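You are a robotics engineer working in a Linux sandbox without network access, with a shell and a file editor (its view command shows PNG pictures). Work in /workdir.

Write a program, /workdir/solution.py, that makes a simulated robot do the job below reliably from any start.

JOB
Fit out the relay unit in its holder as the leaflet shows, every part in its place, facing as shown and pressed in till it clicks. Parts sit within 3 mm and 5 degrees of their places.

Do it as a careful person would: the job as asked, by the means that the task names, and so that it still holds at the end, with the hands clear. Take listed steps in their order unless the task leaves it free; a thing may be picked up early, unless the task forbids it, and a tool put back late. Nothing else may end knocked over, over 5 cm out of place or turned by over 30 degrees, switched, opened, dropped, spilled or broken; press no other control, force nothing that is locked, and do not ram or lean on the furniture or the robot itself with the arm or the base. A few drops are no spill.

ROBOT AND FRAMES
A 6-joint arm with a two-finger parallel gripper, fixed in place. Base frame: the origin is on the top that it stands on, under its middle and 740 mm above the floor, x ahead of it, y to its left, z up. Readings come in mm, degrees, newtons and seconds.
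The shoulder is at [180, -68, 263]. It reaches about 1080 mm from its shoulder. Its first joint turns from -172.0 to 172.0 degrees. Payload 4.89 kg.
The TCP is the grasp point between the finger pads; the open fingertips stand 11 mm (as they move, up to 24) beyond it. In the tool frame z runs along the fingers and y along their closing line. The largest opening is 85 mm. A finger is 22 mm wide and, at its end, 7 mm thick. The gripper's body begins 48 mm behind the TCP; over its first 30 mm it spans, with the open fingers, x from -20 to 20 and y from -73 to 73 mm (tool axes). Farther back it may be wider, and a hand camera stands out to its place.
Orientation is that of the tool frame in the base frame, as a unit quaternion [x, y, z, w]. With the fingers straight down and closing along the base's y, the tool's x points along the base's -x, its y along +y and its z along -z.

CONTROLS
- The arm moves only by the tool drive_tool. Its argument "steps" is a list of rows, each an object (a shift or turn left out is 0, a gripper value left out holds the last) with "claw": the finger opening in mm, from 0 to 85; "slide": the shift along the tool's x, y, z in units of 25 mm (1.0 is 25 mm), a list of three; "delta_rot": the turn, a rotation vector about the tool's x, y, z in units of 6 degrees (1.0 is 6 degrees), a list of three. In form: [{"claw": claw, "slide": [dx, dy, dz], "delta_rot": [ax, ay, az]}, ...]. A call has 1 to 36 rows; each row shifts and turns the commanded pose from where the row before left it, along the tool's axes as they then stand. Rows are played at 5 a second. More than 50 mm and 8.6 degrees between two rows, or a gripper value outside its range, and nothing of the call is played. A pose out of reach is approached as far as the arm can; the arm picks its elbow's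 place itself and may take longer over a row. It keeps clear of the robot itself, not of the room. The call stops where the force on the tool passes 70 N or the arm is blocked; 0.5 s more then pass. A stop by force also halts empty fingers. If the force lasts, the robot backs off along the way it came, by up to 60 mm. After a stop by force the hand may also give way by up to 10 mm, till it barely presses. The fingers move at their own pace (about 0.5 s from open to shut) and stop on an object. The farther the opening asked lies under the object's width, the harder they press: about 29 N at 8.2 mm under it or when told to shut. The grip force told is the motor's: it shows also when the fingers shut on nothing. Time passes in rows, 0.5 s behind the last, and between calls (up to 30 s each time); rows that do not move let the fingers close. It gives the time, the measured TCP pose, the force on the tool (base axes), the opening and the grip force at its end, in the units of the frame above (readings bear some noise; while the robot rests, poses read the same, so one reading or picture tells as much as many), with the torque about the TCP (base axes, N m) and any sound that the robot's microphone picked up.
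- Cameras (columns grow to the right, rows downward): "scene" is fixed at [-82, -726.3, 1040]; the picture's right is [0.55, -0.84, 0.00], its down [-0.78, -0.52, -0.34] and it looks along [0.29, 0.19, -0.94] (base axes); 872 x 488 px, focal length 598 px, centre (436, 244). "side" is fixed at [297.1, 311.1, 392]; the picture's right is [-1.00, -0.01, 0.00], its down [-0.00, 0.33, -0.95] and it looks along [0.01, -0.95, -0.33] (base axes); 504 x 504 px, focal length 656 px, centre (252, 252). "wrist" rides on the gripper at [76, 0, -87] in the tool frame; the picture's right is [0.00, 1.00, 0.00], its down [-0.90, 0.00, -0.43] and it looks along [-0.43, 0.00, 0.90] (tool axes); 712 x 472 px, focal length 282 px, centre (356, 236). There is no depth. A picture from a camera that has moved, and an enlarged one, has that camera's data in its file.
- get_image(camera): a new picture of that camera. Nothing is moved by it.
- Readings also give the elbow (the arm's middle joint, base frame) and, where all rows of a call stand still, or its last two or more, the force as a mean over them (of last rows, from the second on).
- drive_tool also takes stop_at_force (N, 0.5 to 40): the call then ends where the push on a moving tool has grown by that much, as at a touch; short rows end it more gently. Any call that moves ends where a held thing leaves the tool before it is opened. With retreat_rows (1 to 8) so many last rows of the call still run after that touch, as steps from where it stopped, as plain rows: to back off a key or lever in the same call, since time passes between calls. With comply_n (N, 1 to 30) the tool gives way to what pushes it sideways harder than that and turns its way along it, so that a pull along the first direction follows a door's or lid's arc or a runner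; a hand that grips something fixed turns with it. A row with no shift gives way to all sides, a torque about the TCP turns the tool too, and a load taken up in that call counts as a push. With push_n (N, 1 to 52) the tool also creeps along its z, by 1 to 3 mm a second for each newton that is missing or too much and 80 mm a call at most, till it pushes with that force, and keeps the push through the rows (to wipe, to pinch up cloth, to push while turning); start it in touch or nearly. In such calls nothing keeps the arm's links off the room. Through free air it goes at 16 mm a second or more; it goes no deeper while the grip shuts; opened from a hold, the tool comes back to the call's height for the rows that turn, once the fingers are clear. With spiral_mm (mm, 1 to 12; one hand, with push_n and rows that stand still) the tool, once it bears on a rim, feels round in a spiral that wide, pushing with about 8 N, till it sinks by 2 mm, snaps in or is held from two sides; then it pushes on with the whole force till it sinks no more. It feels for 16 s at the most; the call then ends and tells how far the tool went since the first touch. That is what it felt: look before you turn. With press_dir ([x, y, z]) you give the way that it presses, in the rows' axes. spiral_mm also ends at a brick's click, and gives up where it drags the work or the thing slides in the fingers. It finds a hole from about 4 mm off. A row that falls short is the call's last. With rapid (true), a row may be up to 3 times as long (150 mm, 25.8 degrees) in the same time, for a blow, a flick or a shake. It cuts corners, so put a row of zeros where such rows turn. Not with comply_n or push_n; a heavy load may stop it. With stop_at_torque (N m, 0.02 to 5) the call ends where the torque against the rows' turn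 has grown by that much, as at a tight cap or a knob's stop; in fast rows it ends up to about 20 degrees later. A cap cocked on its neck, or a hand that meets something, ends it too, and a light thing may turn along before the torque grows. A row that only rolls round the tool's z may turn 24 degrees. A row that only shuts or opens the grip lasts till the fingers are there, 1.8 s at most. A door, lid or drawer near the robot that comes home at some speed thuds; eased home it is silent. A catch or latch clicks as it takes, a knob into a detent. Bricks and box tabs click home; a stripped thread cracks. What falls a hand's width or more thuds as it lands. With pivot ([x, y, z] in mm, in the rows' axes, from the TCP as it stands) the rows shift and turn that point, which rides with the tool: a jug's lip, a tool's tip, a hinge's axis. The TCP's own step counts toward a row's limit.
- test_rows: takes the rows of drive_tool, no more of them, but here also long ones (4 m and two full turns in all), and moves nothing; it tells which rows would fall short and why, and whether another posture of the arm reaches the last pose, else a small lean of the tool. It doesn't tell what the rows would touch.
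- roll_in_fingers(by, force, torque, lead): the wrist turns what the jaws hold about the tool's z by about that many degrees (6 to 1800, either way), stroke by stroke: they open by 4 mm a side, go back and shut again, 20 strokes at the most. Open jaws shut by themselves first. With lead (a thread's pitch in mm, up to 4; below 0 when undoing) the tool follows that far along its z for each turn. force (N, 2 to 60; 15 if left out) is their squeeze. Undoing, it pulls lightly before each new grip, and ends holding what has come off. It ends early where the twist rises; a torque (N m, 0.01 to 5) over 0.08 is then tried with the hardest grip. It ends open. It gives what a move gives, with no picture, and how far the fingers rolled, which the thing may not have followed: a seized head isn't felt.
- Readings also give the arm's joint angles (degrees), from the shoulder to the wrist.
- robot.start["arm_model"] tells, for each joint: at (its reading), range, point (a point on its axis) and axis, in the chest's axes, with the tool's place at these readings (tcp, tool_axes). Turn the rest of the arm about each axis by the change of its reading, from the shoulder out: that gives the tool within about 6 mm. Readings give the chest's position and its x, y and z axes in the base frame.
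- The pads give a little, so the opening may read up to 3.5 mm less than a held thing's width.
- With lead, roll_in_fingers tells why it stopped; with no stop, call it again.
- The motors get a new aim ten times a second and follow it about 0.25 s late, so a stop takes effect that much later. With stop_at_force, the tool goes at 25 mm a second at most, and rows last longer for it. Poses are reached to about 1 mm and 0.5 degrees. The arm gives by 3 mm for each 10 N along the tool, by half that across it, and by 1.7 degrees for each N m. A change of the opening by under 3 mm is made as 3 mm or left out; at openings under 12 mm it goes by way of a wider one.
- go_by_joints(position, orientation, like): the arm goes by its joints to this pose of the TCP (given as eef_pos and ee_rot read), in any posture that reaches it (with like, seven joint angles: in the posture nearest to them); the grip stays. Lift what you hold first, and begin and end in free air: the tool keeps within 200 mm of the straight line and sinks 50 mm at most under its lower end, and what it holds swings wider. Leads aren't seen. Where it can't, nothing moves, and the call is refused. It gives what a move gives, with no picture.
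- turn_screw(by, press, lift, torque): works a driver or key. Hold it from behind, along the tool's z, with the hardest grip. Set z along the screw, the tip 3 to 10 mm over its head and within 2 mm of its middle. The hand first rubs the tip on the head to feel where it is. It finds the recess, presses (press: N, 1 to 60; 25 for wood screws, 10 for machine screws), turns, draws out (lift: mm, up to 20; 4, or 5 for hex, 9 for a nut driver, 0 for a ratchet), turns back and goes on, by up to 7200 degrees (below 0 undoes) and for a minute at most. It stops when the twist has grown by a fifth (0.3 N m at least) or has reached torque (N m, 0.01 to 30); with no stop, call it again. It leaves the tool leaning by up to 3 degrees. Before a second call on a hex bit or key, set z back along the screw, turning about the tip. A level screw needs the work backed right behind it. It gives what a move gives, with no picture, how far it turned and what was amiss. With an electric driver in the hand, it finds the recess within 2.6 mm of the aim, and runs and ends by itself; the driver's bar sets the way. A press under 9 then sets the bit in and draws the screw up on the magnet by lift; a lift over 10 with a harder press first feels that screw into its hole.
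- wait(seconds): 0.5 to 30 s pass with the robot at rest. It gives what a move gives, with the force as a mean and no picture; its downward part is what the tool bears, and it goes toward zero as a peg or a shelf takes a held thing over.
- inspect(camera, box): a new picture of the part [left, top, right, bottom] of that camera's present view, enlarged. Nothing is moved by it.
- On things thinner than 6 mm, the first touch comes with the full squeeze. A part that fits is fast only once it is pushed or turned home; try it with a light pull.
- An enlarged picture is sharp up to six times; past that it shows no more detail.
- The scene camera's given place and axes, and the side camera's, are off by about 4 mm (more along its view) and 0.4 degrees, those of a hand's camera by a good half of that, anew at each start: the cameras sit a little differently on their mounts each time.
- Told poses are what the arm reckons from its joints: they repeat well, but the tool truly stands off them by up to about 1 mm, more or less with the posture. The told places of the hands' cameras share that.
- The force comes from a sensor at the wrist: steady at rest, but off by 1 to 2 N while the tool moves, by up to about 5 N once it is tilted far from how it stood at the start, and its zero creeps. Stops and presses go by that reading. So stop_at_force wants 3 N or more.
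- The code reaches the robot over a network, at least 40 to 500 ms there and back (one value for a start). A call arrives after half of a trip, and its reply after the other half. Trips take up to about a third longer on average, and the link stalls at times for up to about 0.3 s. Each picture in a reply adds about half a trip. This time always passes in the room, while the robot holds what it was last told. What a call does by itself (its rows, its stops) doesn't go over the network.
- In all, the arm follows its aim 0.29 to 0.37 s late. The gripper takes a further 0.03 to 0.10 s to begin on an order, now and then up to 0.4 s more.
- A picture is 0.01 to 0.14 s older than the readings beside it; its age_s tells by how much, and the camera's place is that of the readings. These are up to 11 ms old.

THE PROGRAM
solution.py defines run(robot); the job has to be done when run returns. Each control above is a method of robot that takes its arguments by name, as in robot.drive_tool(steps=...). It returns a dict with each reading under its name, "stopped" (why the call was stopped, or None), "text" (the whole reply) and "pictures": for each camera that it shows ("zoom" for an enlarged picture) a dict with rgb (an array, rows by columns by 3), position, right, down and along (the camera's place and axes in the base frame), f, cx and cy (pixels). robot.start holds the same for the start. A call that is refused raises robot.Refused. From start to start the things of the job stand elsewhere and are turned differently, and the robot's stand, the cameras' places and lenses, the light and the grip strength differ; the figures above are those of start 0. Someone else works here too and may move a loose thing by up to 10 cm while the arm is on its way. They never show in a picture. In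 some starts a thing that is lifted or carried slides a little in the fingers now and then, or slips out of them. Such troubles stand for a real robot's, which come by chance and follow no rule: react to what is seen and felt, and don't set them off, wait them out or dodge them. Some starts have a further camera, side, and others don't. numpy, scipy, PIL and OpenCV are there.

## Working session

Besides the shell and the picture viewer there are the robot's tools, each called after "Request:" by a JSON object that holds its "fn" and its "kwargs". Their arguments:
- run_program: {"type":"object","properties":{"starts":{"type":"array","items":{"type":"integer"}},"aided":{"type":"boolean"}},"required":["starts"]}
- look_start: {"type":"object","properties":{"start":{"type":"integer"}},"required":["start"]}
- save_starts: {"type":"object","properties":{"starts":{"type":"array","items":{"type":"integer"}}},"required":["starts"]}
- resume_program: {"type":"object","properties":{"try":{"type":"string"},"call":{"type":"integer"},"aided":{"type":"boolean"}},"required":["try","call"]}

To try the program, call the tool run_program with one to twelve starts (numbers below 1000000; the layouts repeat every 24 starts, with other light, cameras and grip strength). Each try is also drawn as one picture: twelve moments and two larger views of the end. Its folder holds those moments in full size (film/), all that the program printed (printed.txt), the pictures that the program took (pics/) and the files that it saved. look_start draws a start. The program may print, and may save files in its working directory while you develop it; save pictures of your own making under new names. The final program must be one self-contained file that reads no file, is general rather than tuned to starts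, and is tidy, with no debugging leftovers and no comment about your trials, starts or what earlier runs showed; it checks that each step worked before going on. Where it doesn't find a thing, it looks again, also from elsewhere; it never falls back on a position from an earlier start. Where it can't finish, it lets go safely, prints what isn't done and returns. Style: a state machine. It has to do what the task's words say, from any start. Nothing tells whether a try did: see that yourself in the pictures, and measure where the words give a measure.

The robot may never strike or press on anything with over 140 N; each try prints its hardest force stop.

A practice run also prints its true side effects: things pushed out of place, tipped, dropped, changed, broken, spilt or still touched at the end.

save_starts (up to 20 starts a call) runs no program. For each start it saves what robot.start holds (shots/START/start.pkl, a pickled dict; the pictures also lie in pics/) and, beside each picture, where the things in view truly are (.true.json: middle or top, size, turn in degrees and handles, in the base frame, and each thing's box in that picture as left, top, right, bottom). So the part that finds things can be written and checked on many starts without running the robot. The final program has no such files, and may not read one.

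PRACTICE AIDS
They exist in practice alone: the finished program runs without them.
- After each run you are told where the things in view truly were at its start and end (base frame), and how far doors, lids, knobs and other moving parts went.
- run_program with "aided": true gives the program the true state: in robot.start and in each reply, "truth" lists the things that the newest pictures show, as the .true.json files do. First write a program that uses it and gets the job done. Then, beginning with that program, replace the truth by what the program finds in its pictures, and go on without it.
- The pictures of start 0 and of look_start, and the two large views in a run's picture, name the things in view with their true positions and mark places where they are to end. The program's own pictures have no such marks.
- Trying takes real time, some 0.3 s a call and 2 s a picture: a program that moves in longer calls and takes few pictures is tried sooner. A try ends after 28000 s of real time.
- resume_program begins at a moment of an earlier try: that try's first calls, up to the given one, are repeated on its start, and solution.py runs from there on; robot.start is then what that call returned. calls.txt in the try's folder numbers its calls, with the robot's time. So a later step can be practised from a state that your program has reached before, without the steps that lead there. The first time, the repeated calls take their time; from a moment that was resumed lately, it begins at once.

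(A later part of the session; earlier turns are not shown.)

```bash
cd /workdir && cat src/a_geometry.py src/b_things.py
```

```text
from contextlib import suppress
from copy import copy
from enum import Enum, auto
from functools import lru_cache
from itertools import islice, product

import cv2
import numpy as np
from scipy.spatial import ConvexHull
from scipy.spatial.transform import Rotation


# --------------------------------------------------------------------------------------
# Poses (4 x 4 matrices; mm and degrees)
# --------------------------------------------------------------------------------------

UP = np.array([0.0, 0.0, 1.0])


def turn(vector):
    return Rotation.from_rotvec(np.asarray(vector, float), degrees=True).as_matrix()


def turn_of(matrix):
    return Rotation.from_matrix(matrix[:3, :3]).as_rotvec(degrees=True)


def pose(place=(0, 0, 0), axes=None):
    result = np.eye(4)
    result[:3, 3] = place
    if axes is not None:
        result[:3, :3] = axes
    return result


def flat_pose(x, y, z, yaw):
    return pose((x, y, z), turn((0, 0, yaw)))


def inverse(frame):
    return pose(-frame[:3, :3].T @ frame[:3, 3], frame[:3, :3].T)


def carry(frame, points):
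    return np.asarray(points, float) @ frame[:3, :3].T + frame[:3, 3]


def shifted(frame, by):
    return pose(frame[:3, 3] + by, frame[:3, :3])


def unit(vectors):
    vectors = np.asarray(vectors, float)
    return vectors / np.maximum(np.linalg.norm(vectors, axis=-1, keepdims=True), 1e-9)


def heading(vector):
    return np.degrees(np.arctan2(vector[1], vector[0]))


def wrapped(angle):
    return (angle + 180.0) % 360.0 - 180.0


def best_first(options):
    """Tuples in the order of their first entry, a score, from the highest down."""
    return sorted(options, key=lambda option: -option[0])


def apart(a, b):
    """Distance and angle between two poses."""
    return np.linalg.norm(a[:3, 3] - b[:3, 3]), np.linalg.norm(turn_of(inverse(a) @ b))


# --------------------------------------------------------------------------------------
# Shapes: unions of convex solids, with the edges and faces that a camera sees of them
# --------------------------------------------------------------------------------------

def rectangle(width, depth, x=0.0, y=0.0):
    return np.array([(-1, -1), (1, -1), (1, 1), (-1, 1)]) * (width / 2, depth / 2) + (x, y)


def keyed(width, depth, cut, x=0.0, y=0.0):
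    """A rectangle with its two rear corners cut off."""
    w, d = width / 2, depth / 2
    outline = [(-w, -d), (w, -d), (w, d - cut), (w - cut, d), (cut - w, d), (-w, d - cut)]
    return np.array(outline) + (x, y)


def circle(diameter, x=0.0, y=0.0, corners=24):
    angles = np.arange(corners) * 2 * np.pi / corners
    return np.c_[np.cos(angles), np.sin(angles)] * diameter / 2 + (x, y)


class Solid:
    """An upright convex prism; fillet is the radius of its edges. A faint one seldom shows."""

    def __init__(self, outline, bottom, top, paint, fillet=0.0, top_outline=None, faint=False):
        n = len(outline)
        upper = outline if top_outline is None else top_outline
        self.paint, self.fillet, self.faint = paint, fillet, faint
        self.corners = np.r_[np.c_[outline, np.full(n, bottom)], np.c_[upper, np.full(n, top)]]
        self.faces = [list(range(n))[::-1], list(range(n, 2 * n))]
        self.faces += [[i, (i + 1) % n, n + (i + 1) % n, n + i] for i in range(n)]
        rings = [self.corners[face] for face in self.faces]
        self.normals = unit([np.cross(r[1] - r[0], r[2] - r[1]) for r in rings])
        self.offsets = np.array([normal @ r[0] for normal, r in zip(self.normals, rings)])
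        self.edges = []
        for i in range(n):
            j = (i + 1) % n
            self.edges += [(i, j, 0, 2 + i), (n + i, n + j, 1, 2 + i), (j, n + j, 2 + i, 2 + j)]

    def depth(self, points):
        """How far the points lie inside (below zero: at least that far outside)."""
        return -(points @ self.normals.T - self.offsets).max(axis=-1)

    def hides(self, eye, points, margin):
        """Which points lie behind this solid, grown by margin, as seen from eye."""
        if self.paint == "tinted":
            return np.zeros(len(points), bool)
        start = self.normals @ eye - self.offsets - margin
        rate = (points - eye) @ self.normals.T
        rate = np.where(np.abs(rate) < 1e-9, 1e-9, rate)
        along = -start / rate
        enter = np.where(rate < 0, along, 0.0).max(axis=1)
        leave = np.where(rate > 0, along, 1.0).min(axis=1)
        return enter < np.minimum(leave, 1.0)


class Mark:
    """A flat patch on a face: a label, a hole, a screw head."""

    def __init__(self, corners, normal, paint, faint=False):
        self.corners, self.normal = np.array(corners, float), np.array(normal, float)
        self.paint, self.faint = paint, faint


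def top_mark(outline, z, paint):
    return Mark(np.c_[outline, np.full(len(outline), z)], UP, paint)


def front_mark(outline, y, paint):
    return Mark(np.c_[outline[:, 0], np.full(len(outline), y), outline[:, 1]], (0, -1, 0), paint)


def spots_on(corners, spacing):
    """Points spread evenly over a flat convex polygon, clear of its rim."""
    middle = corners.mean(axis=0)
    along = unit(corners[1] - corners[0])
    normal = unit(np.cross(along, corners[2] - corners[1]))
    axes = np.array([along, np.cross(normal, along)])
    flat = (corners - middle) @ axes.T
    ticks = []
    for low, high in zip(flat.min(axis=0), flat.max(axis=0)):
        count = max(1, round((high - low) / spacing))
        ticks.append(low + (high - low) * (np.arange(count) + 0.5) / count)
    grid = np.stack(np.meshgrid(*ticks), axis=-1).reshape(-1, 2)
    inside = [cv2.pointPolygonTest(flat.astype(np.float32), tuple(spot), True) > 0.5 for spot in grid]
    return middle + grid[inside] @ axes


class Shape:
    """Solids and marks, sampled along their edges and over their faces."""

    def __init__(self, solids, marks=(), spacing=1.0, faces=True):
        self.solids, self.marks = list(solids), list(marks)
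        self.corners = np.concatenate([solid.corners for solid in self.solids])
        self.cores = np.array([solid.corners.mean(axis=0) for solid in self.solids])
        self.middle = (self.corners.min(axis=0) + self.corners.max(axis=0)) / 2
        self.radius = np.linalg.norm(self.corners - self.middle, axis=1).max()
        self.sample_edges(spacing)
        if faces:
            self.sample_faces(3 * spacing)

    def sample_edges(self, spacing):
        lines = []
        for number, solid in enumerate(self.solids):
            for i, j, a, b in solid.edges:
                lines.append((solid.corners[i], solid.corners[j], solid.normals[a], solid.normals[b],
                              (solid.fillet, number, solid.faint)))
        for mark in self.marks:
            for a, b in zip(mark.corners, np.roll(mark.corners, -1, axis=0)):
                lines.append((a, b, mark.normal, mark.normal, (0.0, -1, mark.faint)))
        rows = []
        for a, b, left, right, traits in lines:
            length = np.linalg.norm(b - a)
            count, rim = max(1, int(length / spacing)), min(0.5, (traits[0] + 0.3) / length)
            for t in rim + (1 - 2 * rim) * (np.arange(count) + 0.5) / count:
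                rows.append(np.r_[a + (b - a) * t, (b - a) / length, left, right, traits])
        rows = np.array(rows)
        self.points, self.runs, self.left, self.right = (rows[:, k:k + 3] for k in (0, 3, 6, 9))
        self.fillets, self.owners, self.faint = rows[:, 12], rows[:, 13].astype(int), rows[:, 14] > 0
        self.bend = np.sum(self.left * self.right, axis=1)

    def sample_faces(self, spacing):
        rows = []
        for mark in self.marks:
            rows += [(spot, mark.normal, -1, mark.paint) for spot in spots_on(mark.corners, spacing)
                     if not mark.faint]
        marked = np.array([row[0] for row in rows]).reshape(-1, 3)
        for number, solid in enumerate(self.solids):
            for face, normal in zip(solid.faces, solid.normals):
                rows += [(spot, normal, number, solid.paint) for spot in spots_on(solid.corners[face], spacing)
                         if not solid.faint and np.all(np.linalg.norm(marked - spot, axis=1) > spacing)]
        self.spots, self.facing, self.spot_owners, self.paints = (np.array(column) for column in zip(*rows))

    def hidden(self, eye, points, owners):
        result = np.zeros(len(points), bool)
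        for number, solid in enumerate(self.solids):
            result |= solid.hides(eye, points, -0.04) & (owners != number)
        return result

    def seen_edges(self, eye):
        """Index, place and 'is on the outline' of the edge samples that show from eye."""
        sight = unit(eye - self.points)
        left, right = np.sum(sight * self.left, axis=1), np.sum(sight * self.right, axis=1)
        outline = (left > 0) != (right > 0)
        crease = (np.minimum(left, right) > 0.12) & (self.bend < 0.9)
        mark = (self.owners < 0) & (left > 0.25)
        middle = unit(self.left + self.right)
        grazing = unit(np.cross(sight, self.runs))
        grazing *= np.sign(np.sum(grazing * middle, axis=1))[:, None]
        core = self.points - self.fillets[:, None] * (self.left + self.right) / (1 + self.bend)[:, None]
        points = core + self.fillets[:, None] * np.where(outline[:, None], grazing, middle)
        index = np.flatnonzero(outline | crease | mark)
        index = index[~self.hidden(eye, self.points[index], self.owners[index])]
        return index, points[index], outline[index]

    def seen_spots(self, eye):
        """Index of the face samples that show from eye."""
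        index = np.flatnonzero(np.sum(unit(eye - self.spots) * self.facing, axis=1) > 0.3)
        return index[~self.hidden(eye, self.spots[index], self.spot_owners[index])]


def resting_poses(shape):
    """The poses in which the shape rests on a level floor, its middle over the origin."""
    hull, found = ConvexHull(shape.corners), []
    for *down, offset in hull.equations:
        height = -(shape.middle @ down + offset)
        touching = shape.corners[np.abs(shape.corners @ down + offset) < 0.3]
        axes = Rotation.align_vectors([-UP], [down])[0].as_matrix()
        foot = cv2.convexHull(((touching - shape.middle) @ axes.T)[:, :2].astype(np.float32))
        if cv2.pointPolygonTest(foot, (0, 0), True) > 0.5 and all(rest[2, :3] @ down > -0.99 for rest in found):
            found.append(pose(height * UP - axes @ shape.middle, axes))
    return found


def gap(first, second, enough=10.0):
    """The room between two (place, shape), told up to 'enough'; below zero they overlap."""
    least = enough
    for (place, shape), (other_place, other) in ((first, second), (second, first)):
        points = carry(inverse(other_place) @ place, np.r_[shape.points, shape.cores])
        low, high = other.corners.min(axis=0) - enough, other.corners.max(axis=0) + enough
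        points = points[np.all((points > low) & (points < high), axis=1)]
        if len(points):
            least = min(least, *(-solid.depth(points).max() for solid in other.solids))
    return least


def lowest(place, shape):
    return carry(place, shape.corners)[:, 2].min()


class Relief:
    """A map of how high things stand over the table round a centre, a cell to the millimetre."""

    HALF = 800

    def __init__(self, centre, bodies):
        self.corner = np.rint(centre[:2]) - self.HALF
        self.heights = np.zeros((2 * self.HALF, 2 * self.HALF), np.float32)
        for place, shape in bodies:
            for solid in shape.solids:
                self.add(place, solid)

    def add(self, place, solid):
        columns, rows = self.cells(carry(place, solid.corners))
        window = np.s_[columns.min():columns.max() + 1, rows.min():rows.max() + 1]
        feet = np.moveaxis(np.mgrid[window], 0, -1) + self.corner - place[:2, 3]
        normals = solid.normals @ place[:3, :3].T
        rising = normals[:, 2] >= 0
        levels = (solid.offsets - feet @ normals[:, :2].T) / np.where(rising, 1, -1) / (np.abs(normals[:, 2]) + 1e-6)
        top, bottom = levels[..., rising].min(axis=-1), levels[..., ~rising].max(axis=-1)
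        self.heights[window] = np.maximum(self.heights[window], np.where(top >= bottom, top + place[2, 3], 0))

    def cells(self, points):
        cells = np.clip(np.rint(points[..., :2] - self.corner), 0, 2 * self.HALF - 1).astype(int)
        return cells[..., 0], cells[..., 1]

    def at(self, points):
        return self.heights[self.cells(points)]

    def headroom(self, spots, points):
        """For each spot, how high the points that are set off from it stay over things."""
        columns, rows = self.cells(np.array([spots.min(axis=0) + points.min(axis=0), spots.max(axis=0) + points.max(axis=0)]))
        highest = self.heights[columns[0]:columns[1] + 1, rows[0]:rows[1] + 1].max()
        points = spots[:, None] + points[points[:, 2] <= points[:, 2].min() + highest]
        return (points[..., 2] - self.at(points)).min(axis=1)

    def widened(self, margin):
        """The same map, with everything wider by the margin all round."""
        result = copy(self)
        result.heights = cv2.dilate(self.heights, cv2.getStructuringElement(cv2.MORPH_ELLIPSE, (2 * margin + 1,) * 2))
        return result


# --------------------------------------------------------------------------------------
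# The parts, the board and the order of the leaflet
# A part's frame stands under its foot; x runs along the board, y to the board's rear.
# --------------------------------------------------------------------------------------

TRAY_FLOOR = 4.0
BOARD_TOP = 19.5
SOCKET_FLOOR = 20.75
SOCKET_RIM = 27.0
RAIL_TOP = 31.0


class Kind:
    """A kind of part. body, and foot if given, are boxes (x, y, z ranges) that the jaws may take
    it by, period is the turn about z after which its outline repeats, and rack the height of
    what it stands in. rests are the ways in which it can lie on a floor, and flips the half
    turns that leave its body where it is."""

    def __init__(self, name, shape, body, period=360, rack=0.0, foot=None):
        self.name, self.shape, self.rack, self.is_round = name, shape, rack, period < 90
        body, sole = np.array(body, float), shape.corners[shape.corners[:, 2] == 0]
        column = np.c_[np.maximum(sole.min(axis=0), body[:, 0]), np.minimum(sole.max(axis=0), body[:, 1])]
        column[2] = 0, body[2, 1]
        self.grips = [(0, body), (1, body), (2, column)] + ([] if foot is None else [(1, np.array(foot))])
        self.top, core = np.r_[body[:2].mean(axis=1), body[2, 1]], pose(body.mean(axis=1))
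        self.flips = [core @ pose(axes=turn(180 * axis)) @ inverse(core) for axis in np.eye(3)]
        self.spins = [flat_pose(0, 0, 0, angle) for angle in range(0, 360, period)]
        self.upright, self.rests = pose(rack * UP), []
        for rest in resting_poses(shape):
            rest = min((rest @ spin for spin in self.spins), key=lambda same: round(abs(same[2, 0]), 2))
            if all(rest[2, :3] @ other[2, :3] < 0.99 for other in self.rests):
                self.rests.append(rest)

    def turned_like(self, place, other):
        """Of the places that look the same as this one, that which is turned most like the other."""
        return max((place @ spin for spin in self.spins), key=lambda same: np.sum(same[:3, :3] * other[:3, :3]))

    def handiest(self, place, board):
        """Of the places that look the same as this one, that with its front up, or else facing as the board does."""
        return max((place @ spin for spin in self.spins), key=lambda same: same[:3, 1] @ (board[:3, 1] - 5 * UP))


def relay(paint):
    shape = Shape([Solid(keyed(12.7, 29, 4), 0, 6.2, "black"),
                   Solid(rectangle(12.6, 25, 0, -2), 6.2, 26.5, paint, 0.8),
                   Solid(rectangle(10.1, 5.7, 0, -11.1), 26.5, 27, "white")])
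    return Kind(paint + " relay", shape, [(-6.3, 6.3), (-14.5, 10.5), (6.2, 26.5)])


def block(name, width, poles, paint):
    places = (np.arange(poles) - (poles - 1) / 2) * 7.6
    holes = [front_mark(rectangle(4.6, 6.2, x, 13.7), -7.46, "black") for x in places]
    screws = [top_mark(circle(4.0, x, 1.3, 12), 23.9, "steel") for x in places]
    shape = Shape([Solid(keyed(width, 10.8, 3.9), 0, 6.5, paint),
                   Solid(rectangle(width - 0.2, 14.9), 6.5, 23.6, paint, 0.8)], holes + screws)
    return Kind(name, shape, [(0.1 - width / 2, width / 2 - 0.1), (-7.45, 7.45), (6.5, 23.6)])


def fuse(paint):
    blades = [Solid(rectangle(5.2, 0.8, x), 0, 6.5, "steel", faint=True) for x in (-4.6, 4.6)]
    shape = Shape([Solid(rectangle(19, 5.4), 6.5, 19, paint, 0.8)] + blades, spacing=0.5)
    return Kind(paint + " fuse", shape, [(-9.5, 9.5), (-2.7, 2.7), (6.5, 19)], 180, 3.0)


def processor():
    shape = Shape([Solid(keyed(36, 10, 4), 0, 6.9, "black"),
                   Solid(rectangle(43.8, 23.9), 6.9, 8.4, "blue", 0.2),
                   Solid(rectangle(30.9, 21, -4.4), 8.4, 17.1, "steel", 0.8),
                   Solid(rectangle(5.3, 7.9, 17.2), 8.4, 10.5, "black", 0.6)])
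    return Kind("processor module", shape, [(-19.85, 11.05), (-10.5, 10.5), (8.4, 17.1)], foot=[(-14, 14), (-5, 5), (0, 6.9)])


def buzzer():
    shape = Shape([Solid(circle(15.8, corners=12), 0, 6.5, "black"),
                   Solid(circle(23), 6.5, 17.75, "cream"),
                   Solid(circle(23), 17.75, 18.75, "cream", top_outline=circle(21))],
                  [top_mark(circle(3.7, corners=12), 18.75, "black")])
    return Kind("buzzer", shape, [(-11.5, 11.5), (-11.5, 11.5), (6.5, 17.75)], 2)


def heat_sink():
    fins = [Solid(rectangle(1.5, 24.1, (i - 3.5) * 4.06), 8.3, 26.2, "grey", 0.3) for i in range(8)]
    shape = Shape([Solid(rectangle(26, 18), 0, 5, "grey"),
                   Solid(rectangle(29.8, 24.1), 5, 8.3, "grey", 0.3)] + fins)
    return Kind("heat sink", shape, [(-15, 15), (-12, 12), (5, 26.2)], 180)


def guard():
    inside = [Mark(np.c_[rectangle(128.5, 40.8), np.full(4, 16.3 + side * z)], side * UP, "tinted", faint=True)
              for side, z in product((1, -1), (-16.3, 14.3))]
    shape = Shape([Solid(rectangle(132.5, 44.8), 0, 32.6, "tinted", 0.3)], inside, spacing=2.0)
    return Kind("relay guard", shape, [(-66.25, 66.25), (-22.4, 22.4), (0, 32.6)], 180)


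ORANGE_RELAY, BLUE_RELAY = relay("orange"), relay("blue")
TERMINAL, SUPPLY = block("terminal block", 31, 4, "green"), block("supply block", 17, 2, "grey")
YELLOW_FUSE, RED_FUSE = fuse("yellow"), fuse("red")
PROCESSOR, BUZZER, HEAT_SINK, GUARD = processor(), buzzer(), heat_sink(), guard()


class Step:
    """One part of the leaflet: its kind, its seat in the board's frame, and how deep that lies in its socket."""

    def __init__(self, name, kind, x, y, z=SOCKET_FLOOR, mouth=SOCKET_RIM):
        self.name, self.kind, self.seat, self.depth = name, kind, pose((x, y, z)), mouth - z


STEPS = [Step("K1", ORANGE_RELAY, -80, 37), Step("K2", BLUE_RELAY, -48, 37),
         Step("K3", BLUE_RELAY, -16, 37), Step("K4", ORANGE_RELAY, 16, 37),
         Step("U1", PROCESSOR, -64, -10),
         Step("F1", YELLOW_FUSE, -2, -9), Step("F2", RED_FUSE, 34, -9),
         Step("B1", BUZZER, 82, -9), Step("U2", HEAT_SINK, 76, 37),
         Step("X1", TERMINAL, -75, -46), Step("X2", TERMINAL, -20, -46), Step("X3", SUPPLY, 60, -46),
         Step("rails", GUARD, -32, 37, BOARD_TOP, RAIL_TOP)]


def board_sockets():
    sockets = [(keyed(18.5, 34.7, 5.7, x, 37), SOCKET_RIM, "white") for x in (-80, -48, -16, 16)]
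    sockets += [(keyed(41.7, 15.7, 5.7, -64, -10), SOCKET_RIM, "white"),
                (rectangle(31.8, 23.7, 76, 37), 25.5, "white"),
                (circle(22, 82, -9, 12), 26.55, "white"),
                (keyed(22.7, 16.7, 5.7, 60, -46), SOCKET_RIM, "white")]
    sockets += [(keyed(36.7, 16.7, 5.7, x, -46), SOCKET_RIM, "green") for x in (-75, -20)]
    sockets += [(rectangle(20, 6.9, x, -9), SOCKET_RIM, "black") for x in (-2, 34)]
    solids = [Solid(outline, BOARD_TOP, top, paint) for outline, top, paint in sockets]
    for x in (-92.75, 28.75):
        solids += [Solid(rectangle(4.6, 39.2, x, 37), BOARD_TOP, 28, "black"),
                   Solid(rectangle(4.6, 39.2, x, 37), 28, RAIL_TOP, "black", top_outline=rectangle(2, 36, x, 37))]
    return solids


BOARD = Shape(board_sockets(), spacing=1.5)
BOARD_SLAB = Shape([Solid(rectangle(212, 121), 0, BOARD_TOP, "green")], spacing=3.0, faces=False)
BOARD_AFAR = Shape(board_sockets() + BOARD_SLAB.solids + [Solid(rectangle(228, 140), 0, BOARD_TOP - 0.2, "steel")], spacing=3.0)
BOARD_BODY = Shape(board_sockets() + [Solid(rectangle(233, 142), 0, BOARD_TOP - 0.2, "steel"),
                                      Solid(rectangle(250, 161), 0, 8, "steel")], spacing=3.0, faces=False)
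TRAY_AFAR = Shape([Solid(rectangle(200, 250), 0, 12, "white")], spacing=6.0)
TRAY = Shape([Solid(rectangle(200, 250), 0, TRAY_FLOOR, "white")]
             + [Solid(rectangle(6, 250, x), 0, 12, "white") for x in (-97, 97)]
             + [Solid(rectangle(200, 6, 0, y), 0, 12, "white") for y in (-122, 122)], spacing=4.0, faces=False)
FUSE_STAND = Shape([Solid(rectangle(83.5, 27.7), 0, 3.2, "black", 0.5)]
                   + [Solid(rectangle(25.2, 12, x), 3.2, 9.6, "black") for x in (-25, 25)], spacing=1.5)
LEAFLET_FOOT = Shape([Solid(rectangle(420, 14, 0, 7), 0, 3, "white")], spacing=2.0)
LEAFLET = Shape([Solid(rectangle(450, 210, 0, 101), 0, 275, "white", top_outline=rectangle(470, 50, 0, 145))],
                spacing=10.0, faces=False)


# --------------------------------------------------------------------------------------
# The hand, in the tool frame
# --------------------------------------------------------------------------------------

CAMERA_ON_TOOL = pose((75.67, 0.06, -86.94), turn((0, -25.5, 0)) @ turn((0, 0, 90)))
WIDEST = 85


def fingertip(opening):
    """How far the fingertips stand beyond the TCP."""
    return np.sqrt(57.5 ** 2 - (opening / 2 - 5.6) ** 2) - 33.0


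@lru_cache(maxsize=None)
def hand_shape(opening):
    tip, half = fingertip(opening), opening / 2
    solids = [Solid(rectangle(40, 146), -78, -54, "black"), Solid(circle(86, corners=8), -200, -72, "black"),
              Solid(rectangle(76, 50, 63), -112, -62, "black"), Solid(rectangle(24, 36, -42), -120, -78, "black")]
    for side in (-1, 1):
        def section(width, inner, outer):
            return rectangle(width, outer - inner, 0, side * (inner + outer) / 2)
        solids += [Solid(section(22, half, half + 7.5), tip - 37.5, tip, "black"),
                   Solid(section(16, half + 7, half + 14), tip - 37.5, tip - 11, "black"),
                   Solid(section(40, min(half, 16), 73), -54, tip - 37.5, "black",
                         top_outline=section(38, half + 2, half + 24))]
    return Shape(solids, spacing=3.0)
```

```bash
cd /workdir && cat src/c_vision.py
```

```text
# --------------------------------------------------------------------------------------
# Pictures, and fitting a shape to their edges
# --------------------------------------------------------------------------------------

EDGE_NOISE = 0.3

# Each paint: its tints from palest to fullest as (log R/G, log B/G), the scatter about them,
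# and its least and greatest brightness as a log ratio to the picture's bright parts.
PAINTS = {
    "orange": ((0.22, -0.14), (0.52, -0.45), (0.68, -1.40), 0.10, -1.3, 1.0),
    "red": ((0.35, -0.02), (1.70, -0.20), 0.14, -1.7, 1.0),
    "yellow": ((0.12, -0.45), (0.21, -2.20), 0.12, -1.6, 1.0),
    "green": ((-0.22, -0.16), (-1.10, -0.75), 0.10, -1.6, 1.0),
    "blue": ((-0.10, 0.21), (-0.40, 0.52), (-0.90, 0.66), 0.10, -1.7, 1.0),
    "cream": ((0.00, -0.04), (0.05, -0.13), 0.045, -0.7, 1.0),
    "tinted": ((-0.07, 0.02), (-0.20, 0.06), 0.035, -0.9, 0.4),
    "grey": ((0.00, 0.01), (-0.04, 0.06), 0.05, -1.6, -0.1),
    "steel": ((0.00, 0.00), (-0.16, 0.06), 0.07, -2.0, 1.0),
    "white": ((0.00, 0.00), (0.02, -0.06), 0.09, -0.5, 1.0),
    "black": ((0.00, 0.00), (-0.05, 0.05), 0.15, -4.0, -0.9),
}


def camera_pose(picture):
    axes = np.c_[picture["right"], picture["down"], picture["along"]]
    return pose(picture["position"], Rotation.from_matrix(axes).as_matrix())


def sample(image, pixels):
    x, y = (np.atleast_2d(pixels[..., k] - 0.5).astype(np.float32) for k in (0, 1))
    values = cv2.remap(image, x, y, cv2.INTER_LINEAR, borderMode=cv2.BORDER_REPLICATE)
    return values.reshape(pixels.shape[:-1] + image.shape[2:])


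def tint(colours):
    logs = np.log(colours.astype(np.float32) + 8)
    return logs[..., ::2] - logs[..., 1:2]


def palest_tint(rgb):
    """A guess at a camera's colour cast: the tint of the palest parts of its picture."""
    colours = rgb[::3, ::3].reshape(-1, 3)
    ranks = np.argsort(colours.min(axis=1))
    return np.median(tint(colours[ranks[int(0.85 * len(ranks)):int(0.98 * len(ranks))]]), axis=0)


class View:
    """A picture and its camera. blockers are (place, shape) that may hide what is sought."""

    def __init__(self, picture, mount=None, cast=None, blockers=()):
        self.rgb = picture["rgb"]
        self.cast = palest_tint(self.rgb) if cast is None else cast
        self.bright = np.log(np.percentile(self.rgb[::3, ::3].max(axis=2), 90) + 8.0)
        self.tone = cv2.GaussianBlur(np.sqrt(self.rgb.astype(np.float32) + 4), (0, 0), 0.8)
        grain = np.median(np.linalg.norm(self.tone[::3, 2::3] - self.tone[::3, :-2:3], axis=2))
        self.faint = max(0.2, 3 * grain)
        self.told = camera_pose(picture)
        self.frame = self.told if mount is None else self.told @ mount
        self.focal, self.centre = picture["f"], np.array([picture["cx"], picture["cy"]], float)
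        self.size = np.array(self.rgb.shape[1::-1], float)
        self.blockers = list(blockers)

    @property
    def eye(self):
        return self.frame[:3, 3]

    def local(self, points):
        return (points - self.eye) @ self.frame[:3, :3]

    def project(self, points):
        local = self.local(points)
        return local[..., :2] / np.maximum(local[..., 2:], 1e-3) * self.focal + self.centre

    def shows(self, points, margin=0.8):
        """Which points lie in the picture and behind no blocker."""
        pixels = self.project(points)
        result = np.all((pixels > 4) & (pixels < self.size - 4), axis=1)
        for place, shape in self.blockers:
            back = inverse(place)
            eye, near = carry(back, self.eye), carry(back, points)
            for solid in shape.solids:
                if solid.depth(eye) < -margin:
                    result &= ~solid.hides(eye, near, margin)
        return result

    def clear(self):
        """A mask of the picture, 255 where no blocker stands."""
        mask = np.full(self.rgb.shape[:2], 255, np.uint8)
        for place, shape in self.blockers:
            for solid in shape.solids:
                corners = carry(place, solid.corners)
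                if self.local(corners)[:, 2].min() > 5:
                    cv2.fillConvexPoly(mask, cv2.convexHull(self.project(corners).astype(np.int32)), 0)
        return mask

    def likeness(self, colours, paint):
        """How much each colour looks like the paint, from 0 to 1. The tint of an overexposed spot
        says little, and any colour may show through a tinted part."""
        *shades, scatter, darkest, brightest = PAINTS[paint]
        tints, light, off = tint(colours) - self.cast, np.log(colours.max(axis=-1) + 8.0) - self.bright, np.inf
        scatter = np.where(colours.max(axis=-1) > 245, max(scatter, 0.11), scatter)
        for pale, full in zip(shades, shades[1:]):
            span = np.subtract(full, pale)
            nearest = pale + np.clip((tints - pale) @ span / (span @ span), 0, 1)[..., None] * span
            allowed = scatter * (1 + np.linalg.norm(nearest - shades[0], axis=-1))
            off = np.minimum(off, np.linalg.norm(tints - nearest, axis=-1) / allowed)
        beyond = np.maximum(np.maximum(darkest - light, light - brightest), 0) / 0.15
        return np.maximum(np.exp(-0.5 * (off ** 2 + beyond ** 2)), 0.65 * (paint == "tinted")).astype(np.float32)

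    def edge_samples(self, shape, place):
        """Places, picture normals and weights of the shape's edge samples in this picture."""
        index, points, outline = shape.seen_edges(carry(inverse(place), self.eye))
        points, runs = carry(place, points), shape.runs[index] @ place[:3, :3].T
        runs = unit(self.project(points + 0.1 * runs) - self.project(points))
        weights = np.where(outline | (shape.owners[index] < 0), 1.0, 0.3) * np.where(shape.faint[index], 0.2, 1.0)
        keep = self.shows(points)
        return points[keep], np.c_[-runs[:, 1], runs[:, 0]][keep], weights[keep]

    def edge_misses(self, shape, place, reach):
        """For each edge sample: its place, the way that moves it across its edge in the picture,
        how far it lies off the picture's nearest edge (mm), that edge's strength, and a weight."""
        points, normals, weights = self.edge_samples(shape, place)
        if not len(points):
            return points, points, weights, weights, weights
        local, pixels = self.local(points), self.project(points)
        scale = self.focal / local[:, 2]
        span = max(2.0, reach * np.median(scale))
        steps = np.arange(-span - 1.5, span + 1.6, 0.5)
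        line = pixels[:, None] + normals[:, None] * steps[None, :, None]
        runs = np.c_[normals[:, 1], -normals[:, 0]][:, None]
        profile = sum(sample(self.tone, line + runs * shift) for shift in (-2, 0, 2)) / 3
        slope, steps = np.linalg.norm(profile[:, 4:] - profile[:, :-4], axis=2), steps[3:-3]
        before, here, after = slope[:, :-2], slope[:, 1:-1], slope[:, 2:]
        peak = (here >= before) & (here > after) & (here > self.faint)
        merit = peak * np.minimum(here, 1.5) * np.exp(-0.5 * (steps / (0.6 * span)) ** 2)
        best = np.arange(len(points)), merit.argmax(axis=1)
        before, here, after = before[best], here[best], after[best]
        offset = steps[best[1]] + 0.25 * (before - after) / np.minimum(before - 2 * here + after, -1e-6)
        strength = np.where(merit[best] > 0, np.minimum(here, 1.0), 0.0)
        pulls = np.c_[normals, -np.sum(normals * local[:, :2], axis=1) / local[:, 2]] @ self.frame[:3, :3].T
        return points, pulls, np.where(strength > 0, -offset / scale, 0.0), strength, weights

    def support(self, shape, place):
        """The share of the shape's edges that the picture bears out, and how many there are."""
        points, _, misses, strength, weights = self.edge_misses(shape, place, 0.6)
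        if not len(points):
            return 0.0, 0.0
        allowed = np.maximum(0.3, 1.0 * self.local(points)[:, 2] / self.focal)
        borne = np.minimum(strength / (2 * self.faint), 1.0) * np.exp(-0.5 * (misses / allowed) ** 4)
        return np.average(borne, weights=weights), weights.sum()

    def paint_match(self, shape, place):
        """How well the picture's colours are those of the shape's faces, and how many show."""
        index = shape.seen_spots(carry(inverse(place), self.eye))
        index = index[self.shows(carry(place, shape.spots[index]))]
        if not len(index):
            return 0.0, 0.0
        colours, paints = sample(self.rgb, self.project(carry(place, shape.spots[index]))), shape.paints[index]
        groups = [self.likeness(colours[paints == paint], paint) for paint in np.unique(paints)]
        return np.average([g.mean() for g in groups], weights=[len(g) ** 0.5 for g in groups]), len(index)


def motion_rows(points, pulls, about):
    """How each miss grows with a shift (mm) and a turn (degrees) in the frame 'about'."""
    levers = np.radians(np.cross(points - about[:3, 3], pulls))
    return np.c_[pulls @ about[:3, :3], levers @ about[:3, :3]]


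def robust_step(rows, misses, weights, state, spread, reach):
    """The step that best cancels the misses, while the state keeps within its spread of zero."""
    step = np.zeros(len(state))
    for _ in range(5):
        trust = weights / (1 + ((misses + rows @ step) / (0.3 * reach)) ** 2) / EDGE_NOISE ** 2
        normal = rows.T @ (rows * trust[:, None]) + np.diag(spread ** -2.0)
        step = -np.linalg.solve(normal, rows.T @ (trust * misses) + state / spread ** 2)
    return step


def moved(place, state, about):
    return about @ pose(state[:3], turn(state[3:6])) @ inverse(about) @ place


def fit(views, shape, place, spread, reaches, about=None):
    """The place near the given one where the shape's edges best meet those of the pictures.
    spread says how far it may be off, along and about the axes of 'about' (or its own)."""
    about = place if about is None else about
    state, spread = np.zeros(6), np.array(spread, float)
    for reach in reaches:
        found = [view.edge_misses(shape, moved(place, state, about), reach) for view in views]
        points, pulls, misses, strength, weights = (np.concatenate(column) for column in zip(*found))
        rows = motion_rows(points, pulls, shifted(about, about[:3, :3] @ state[:3]))
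        state += robust_step(rows, misses, strength * weights, state, spread, reach)
    return moved(place, state, about)


def support(views, shape, place):
    shares, counts = np.array([view.support(shape, place) for view in views]).T
    return float(shares @ counts / max(counts.sum(), 20.0))


def paint_match(views, shape, place):
    shares, counts = np.array([view.paint_match(shape, place) for view in views]).T
    return float(shares @ counts / max(counts.sum(), 1.0))


def merit(views, shape, place):
    """From 0 to 1: how surely the pictures show the shape at this place. A tinted one goes by its edges alone."""
    colour = 1.0 if shape.solids[0].paint == "tinted" else paint_match(views, shape, place)
    return support(views, shape, place) * (0.25 + 0.75 * colour)


class Sweep:
    """Searches a level area for shapes, on a grid of places and turns. The pictures are laid
    onto the level of each edge and face that a shape shows from above."""

    DIRECTIONS = 8

    def __init__(self, views, centre, half_size, cell, reach):
        self.views, self.centre, self.cell = views, centre, cell
        self.inner = np.ceil(np.array(half_size) / cell).astype(int)
        self.border = int(reach / cell) + 2
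        self.size = 2 * (self.inner + self.border) + 1
        self.maps, self.soft = {}, {}
        for view, fineness in product(views, (1, 2)):
            blur = 0.4 * cell / fineness * view.focal / np.linalg.norm(view.eye - centre[:3, 3])
            self.soft[view, fineness] = cv2.GaussianBlur(np.dstack([view.rgb, view.clear()]), (0, 0), max(blur, 0.5))

    def laid(self, view, level, fineness):
        """The picture and the mask of what it shows, on the grid at this level."""
        step = self.cell / fineness
        corner = -(self.inner + self.border) * self.cell
        size = tuple(int(n) for n in self.size * fineness)
        origin = view.local(carry(self.centre, (*corner, 0)) * (1, 1, 0) + UP * level * self.cell)
        axes = view.frame[:3, :3].T @ self.centre[:3, :2] * step
        lens = np.array([[view.focal, 0, view.centre[0] - 0.5], [0, view.focal, view.centre[1] - 0.5], [0, 0, 1]])
        laid = cv2.warpPerspective(self.soft[view, fineness], lens @ np.c_[axes, origin], size, flags=cv2.INTER_LINEAR | cv2.WARP_INVERSE_MAP)
        return laid[..., :3], cv2.erode(laid[..., 3], np.ones((3, 3))) > 250

    def blend(self, layers):
        total = sum(layer * shown for layer, shown in layers)
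        count = sum(shown.astype(np.float32) for _, shown in layers)
        return np.where(count > 0, total / np.maximum(count, 1), 0.2).astype(np.float32)

    def edge_maps(self, level):
        if level not in self.maps:
            layers = []
            for view in self.views:
                colours, shown = self.laid(view, level, 2)
                tone = np.sqrt(colours.astype(np.float32) + 4)
                dx, dy = cv2.Sobel(tone, -1, 1, 0, scale=0.25), cv2.Sobel(tone, -1, 0, 1, scale=0.25)
                xx, xy, yy = ((a * b).sum(axis=2) for a, b in ((dx, dx), (dx, dy), (dy, dy)))
                slope = np.sqrt(xx + yy)
                strength, doubled = slope ** 2 / (slope ** 2 + 0.5), np.arctan2(2 * xy, xx - yy)
                responses = [strength * np.maximum(np.cos(doubled - 2 * np.pi * k / self.DIRECTIONS), 0) ** 2
                             for k in range(self.DIRECTIONS)]
                layers.append((np.array([cv2.dilate(r, np.ones((3, 3)))[::2, ::2] for r in responses]), shown[::2, ::2]))
            self.maps[level] = self.blend(layers)
        return self.maps[level]

    def paint_map(self, level, paint):
        if (level, paint) not in self.maps:
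            layers = [self.laid(view, level, 1) for view in self.views]
            self.maps[level, paint] = self.blend([(view.likeness(colours, paint), shown)
                                                  for view, (colours, shown) in zip(self.views, layers)])
        return self.maps[level, paint]

    def mean_over(self, points, maps):
        """For each place on the grid, the mean of the maps at the points set off from it."""
        width, height = 2 * self.inner + 1
        total = np.zeros((height, width), np.float32)
        for (x, y), layer in zip(np.rint(points[:, :2] / self.cell).astype(int) + self.border, maps):
            total += layer[y:y + height, x:x + width]
        return total / len(points)

    def best(self, shape, rest, count, turns=(0, 360), apart_by=None):
        """The likeliest (score, place) of the shape, lying as in 'rest' but for a shift and a yaw."""
        above = carry(inverse(rest), carry(rest, shape.middle) + 3000 * UP)
        index, points, _ = shape.seen_edges(above)
        points, runs = carry(rest, points), shape.runs[index] @ rest[:3, :3].T
        level = np.flatnonzero((np.abs(runs[:, 2]) < 0.65) & ~shape.faint[index])
        level = level[::1 + len(level) // 90]
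        points, runs = points[level], runs[level]
        index = shape.seen_spots(above)
        index = index[::1 + len(index) // 90]
        spots = carry(rest, shape.spots[index])
        edges = [self.edge_maps(round(z / self.cell)) for z in points[:, 2]]
        paints = [self.paint_map(round(z / self.cell), paint) for z, paint in zip(spots[:, 2], shape.paints[index])]
        scores, yaws = 0.0, 0.0
        for yaw in np.arange(*turns, min(10.0, np.degrees(1.5 * self.cell / shape.radius))):
            spin = turn((0, 0, yaw))
            normals = np.rint((heading(spin @ runs.T) + 90) * self.DIRECTIONS / 180).astype(int) % self.DIRECTIONS
            score = self.mean_over(points @ spin.T, [maps[k] for maps, k in zip(edges, normals)])
            score *= 0.25 + 0.75 * self.mean_over(spots @ spin.T, paints)
            scores, yaws = np.maximum(score, scores), np.where(score > scores, yaw, yaws)
        found = []
        for _ in range(count):
            row, column = np.unravel_index(scores.argmax(), scores.shape)
            x, y = (np.array([column, row]) - self.inner) * self.cell
            place = self.centre @ flat_pose(x, y, -self.centre[2, 3], yaws[row, column]) @ rest
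            found.append((float(scores[row, column]), place))
            cv2.circle(scores, (int(column), int(row)), int((apart_by or 0.5 * shape.radius) / self.cell), 0, -1)
        return found


def best_fit(views, shape, guesses):
    """The merit and place of the best of the fits that begin at these guesses of a resting shape."""
    places = [fit(views, shape, guess, (1.5, 1.5, 0.4, 0.3, 0.3, 3), (1.0, 0.7, 0.5), pose(carry(guess, shape.middle)))
              for guess in guesses]
    return best_first((merit(views, shape, place), place) for place in places)[0]


def polish(views, shape, place):
    """Fits anew from a little aside while that does better, as fins and holes also match one pitch off."""
    score, steps = merit(views, shape, place), np.kron([[-4], [-2], [2], [4]], np.eye(3)[:2])
    while True:
        better, nearby = best_fit(views, shape, [place @ pose(step) for step in steps])
        if better < score + 0.03:
            return score, place
        score, place = better, nearby


def pinpoint(views, shape, guess, within, turned_by=10, spins=(0,)):
    """The merit and place of a shape that rests near the guess, or is spun from it by one of spins."""
    middle = carry(guess, shape.middle) * (1, 1, 0)
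    sweep = Sweep(views, pose(middle), (within, within), max(0.8, shape.radius / 50), 1.1 * shape.radius)
    roughs = [rough for spin in spins
              for _, rough in sweep.best(shape, shifted(guess, -middle), 3, (spin - turned_by, spin + turned_by), 2.0)]
    return best_fit(views, shape, [guess] + roughs)


def locate(views, kind, near):
    """The (merit, place) that a part may have within 20 mm of a point on its floor, however it lies or
    leans, the best first. The first picture, from above, gives likely turns; the others tell its height."""
    def refined(place):
        for reaches in ((3.0, 2.0, 1.5), (1.5, 1.0, 0.7, 0.5)):
            place = fit(views, shape, place, (2, 2, 2, 6, 6, 6), reaches, pose(carry(place, shape.middle)))
        return merit(views, shape, place) + 0.02 * place[2, 2], place

    def lifted(place, by):
        sight = views[0].eye - carry(place, shape.middle)
        return shifted(place, by * sight / sight[2])

    shape, steps, guesses, found = kind.shape, np.arange(70) + 0.5, [], []
    sweep = Sweep(views[:1], pose(near * (1, 1, 0)), (20, 20), max(1.0, shape.radius / 25), 1.1 * shape.radius)
    tilts = [turn((np.degrees(np.arccos(1 - 2 * step / len(steps))), 0, 0)) @ turn((0, 0, 137.5 * step)) for step in steps]
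    for axes in [rest[:3, :3] for rest in [kind.upright, *kind.rests]] + tilts:
        centred = pose(-axes @ shape.middle, axes)
        guesses += sweep.best(shape, shifted(centred, (near[2] - lowest(centred, shape)) * UP), 1)
    for _, guess in best_first(guesses)[:24]:
        places = [lifted(guess, height - lowest(guess, shape)) for height in range(-2, 50, 2)]
        found.append(refined(max(places, key=lambda place: merit(views[1:], shape, place) + 0.3 * paint_match(views[1:], shape, place))))
    leans = np.degrees(5 / shape.radius) * np.kron([[-2], [-1], [1], [2]], np.eye(3)[:2])
    score = -1.0
    while best_first(found)[0][0] > score + 0.02:
        score, best = best_first(found)[0]
        others = [moved(best, np.r_[0, 0, 0, lean], pose(carry(best, shape.middle), turn((0, 0, heading(best[:3, 0]))))) for lean in leans]
        found += [refined(lifted(place, by)) for place in others for by in (-6, 0, 6)] + [refined(best @ flip) for flip in kind.flips]
    return best_first(found)


def nought_side(view, place):
    """On which side of a fuse's top the nought of its rating stands: 1 for its right, -1 for
    its left, and 0 where the picture doesn't tell."""
    x, y = np.meshgrid(np.arange(-45, 46) / 10, np.arange(-26, 27) / 10)
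    top = carry(place, np.dstack([x, y, np.full(x.shape, 19.0)]))
    if unit(view.eye - top[26, 45]) @ place[:3, 2] < 0.35 or view.shows(top.reshape(-1, 3)).mean() < 0.8:
        return 0
    colours = sample(view.rgb, view.project(top)).astype(np.float32) + 4
    ink = colours.min(axis=2) / colours.max(axis=2)
    ring = (np.hypot(x / 1.6, y / 2.4) < 1) & (np.hypot(x / 0.65, y / 1.6) > 1)
    match = cv2.matchTemplate(ink, cv2.GaussianBlur(ring.astype(np.float32), (0, 0), 2)[6:-6, 28:-28], cv2.TM_CCOEFF_NORMED)
    left, right = match[:, :20].max(), match[:, -20:].max()
    return int(np.sign(right - left)) if max(left, right) > 0.55 and abs(right - left) > 0.15 else 0


def clutter(view, points):
    """How unevenly the picture looks along a grid of points; a bare table gives next to nothing."""
    if not view.shows(points.reshape(-1, 3)).all():
        return np.inf
    tone = sample(view.tone, view.project(points))
    return max(np.percentile(np.linalg.norm(np.diff(tone, axis=axis), axis=2), 99.5) for axis in (0, 1))


def find_in_hand(view, shape, tool, gripped):
    """The support and place of a held shape that was at 'gripped' on the tool. Between the
    pads it may have sagged and tilted, and, less likely, have slid sideways."""
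    closing = tool[:3, 1]
    level = unit(np.cross(closing, UP))
    pads = pose(carry(tool, (0, 0, 18)), np.c_[level, closing, np.cross(level, closing)])
    options = []
    for grid, enough in ((([0], range(0, 8), (0, -5, 5)), 0.55), ((range(-4, 5, 2), range(-2, 16, 2), range(-36, 37, 6)), 0)):
        for aside, sag, tilt in product(*grid):
            guess = moved(tool @ gripped, np.array([aside, 0, -sag, 0, tilt, 0]), pads)
            place = fit([view], shape, guess, (0.08, 0.7, 1.0, 0.7, 1.5, 1.5), (1.0, 0.6), pads)
            share = support([view], shape, place)
            options.append((share - 0.04 * abs(aside) - 0.004 * abs(sag) - 0.004 * abs(tilt), share, place))
        _, share, place = max(options, key=lambda option: option[0])
        if share > enough:
            break
    return share, place


def board_in(view, near):
    """Where the board seems to be in a picture whose camera may be off in any direction."""
    sweep = Sweep([view], near, (24, 24), 1.5, 110)
    roughs = [sweep.best(BOARD, pose(height * UP), 1, (-4, 4))[0][1] for height in range(-18, 19, 3)]
    places = [fit([view], BOARD, rough, (3, 3, 4, 0.3, 0.3, 2), (2.0, 1.5, 1.0, 0.7)) for rough in roughs]
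    return max(places, key=lambda place: support([view], BOARD, place))


def calibrate(views, board):
    """Fits the board's place and the hand camera's true seat together; returns both. Each
    picture also gets a small shift of its own, for the arm's error in that posture."""
    sightings = [board_in(view, board) for view in views]
    board = flat_pose(*sightings[0][:2, 3], 0, np.median([wrapped(heading(s[:3, 0]) - heading(board[:3, 0]))
                                                          for s in sightings]) + heading(board[:3, 0]))
    shifts = [carry(board, BOARD.middle) - carry(sighting, BOARD.middle) for sighting in sightings]
    state = np.r_[np.zeros(12), np.ravel(shifts)]
    spread = np.r_[10, 10, 0.7, 0.1, 0.1, 3, 3, 3, 3, 0.2, 0.2, 0.2, np.full(3 * len(views), 0.15)]
    for reach in (1.5, 1.0, 0.7, 0.5):
        place, mount, found = moved(board, state, board), pose(state[6:9], turn(state[9:12])), []
        for k, view in enumerate(views):
            view.frame = shifted(view.told @ mount, state[12 + 3 * k:15 + 3 * k])
            points, pulls, misses, strength, weights = view.edge_misses(BOARD, place, reach)
            own = np.kron(np.eye(len(views))[k], -pulls)
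            rows = np.c_[motion_rows(points, pulls, place), -motion_rows(points, pulls, view.frame), own]
            found.append((rows, misses, strength * weights))
        state += robust_step(*(np.concatenate(column) for column in zip(*found)), state, spread, reach)
    return moved(board, state, board), pose(state[6:9], turn(state[9:12]))


def colour_cast(view, trays):
    """The tint that the camera gives to the trays' plain grey."""
    spots = np.concatenate([carry(tray, TRAY_AFAR.spots[TRAY_AFAR.facing[:, 2] > 0.5]) for tray in trays])
    return np.median(tint(sample(view.rgb, view.project(spots[view.shows(spots)]))), axis=0)
```

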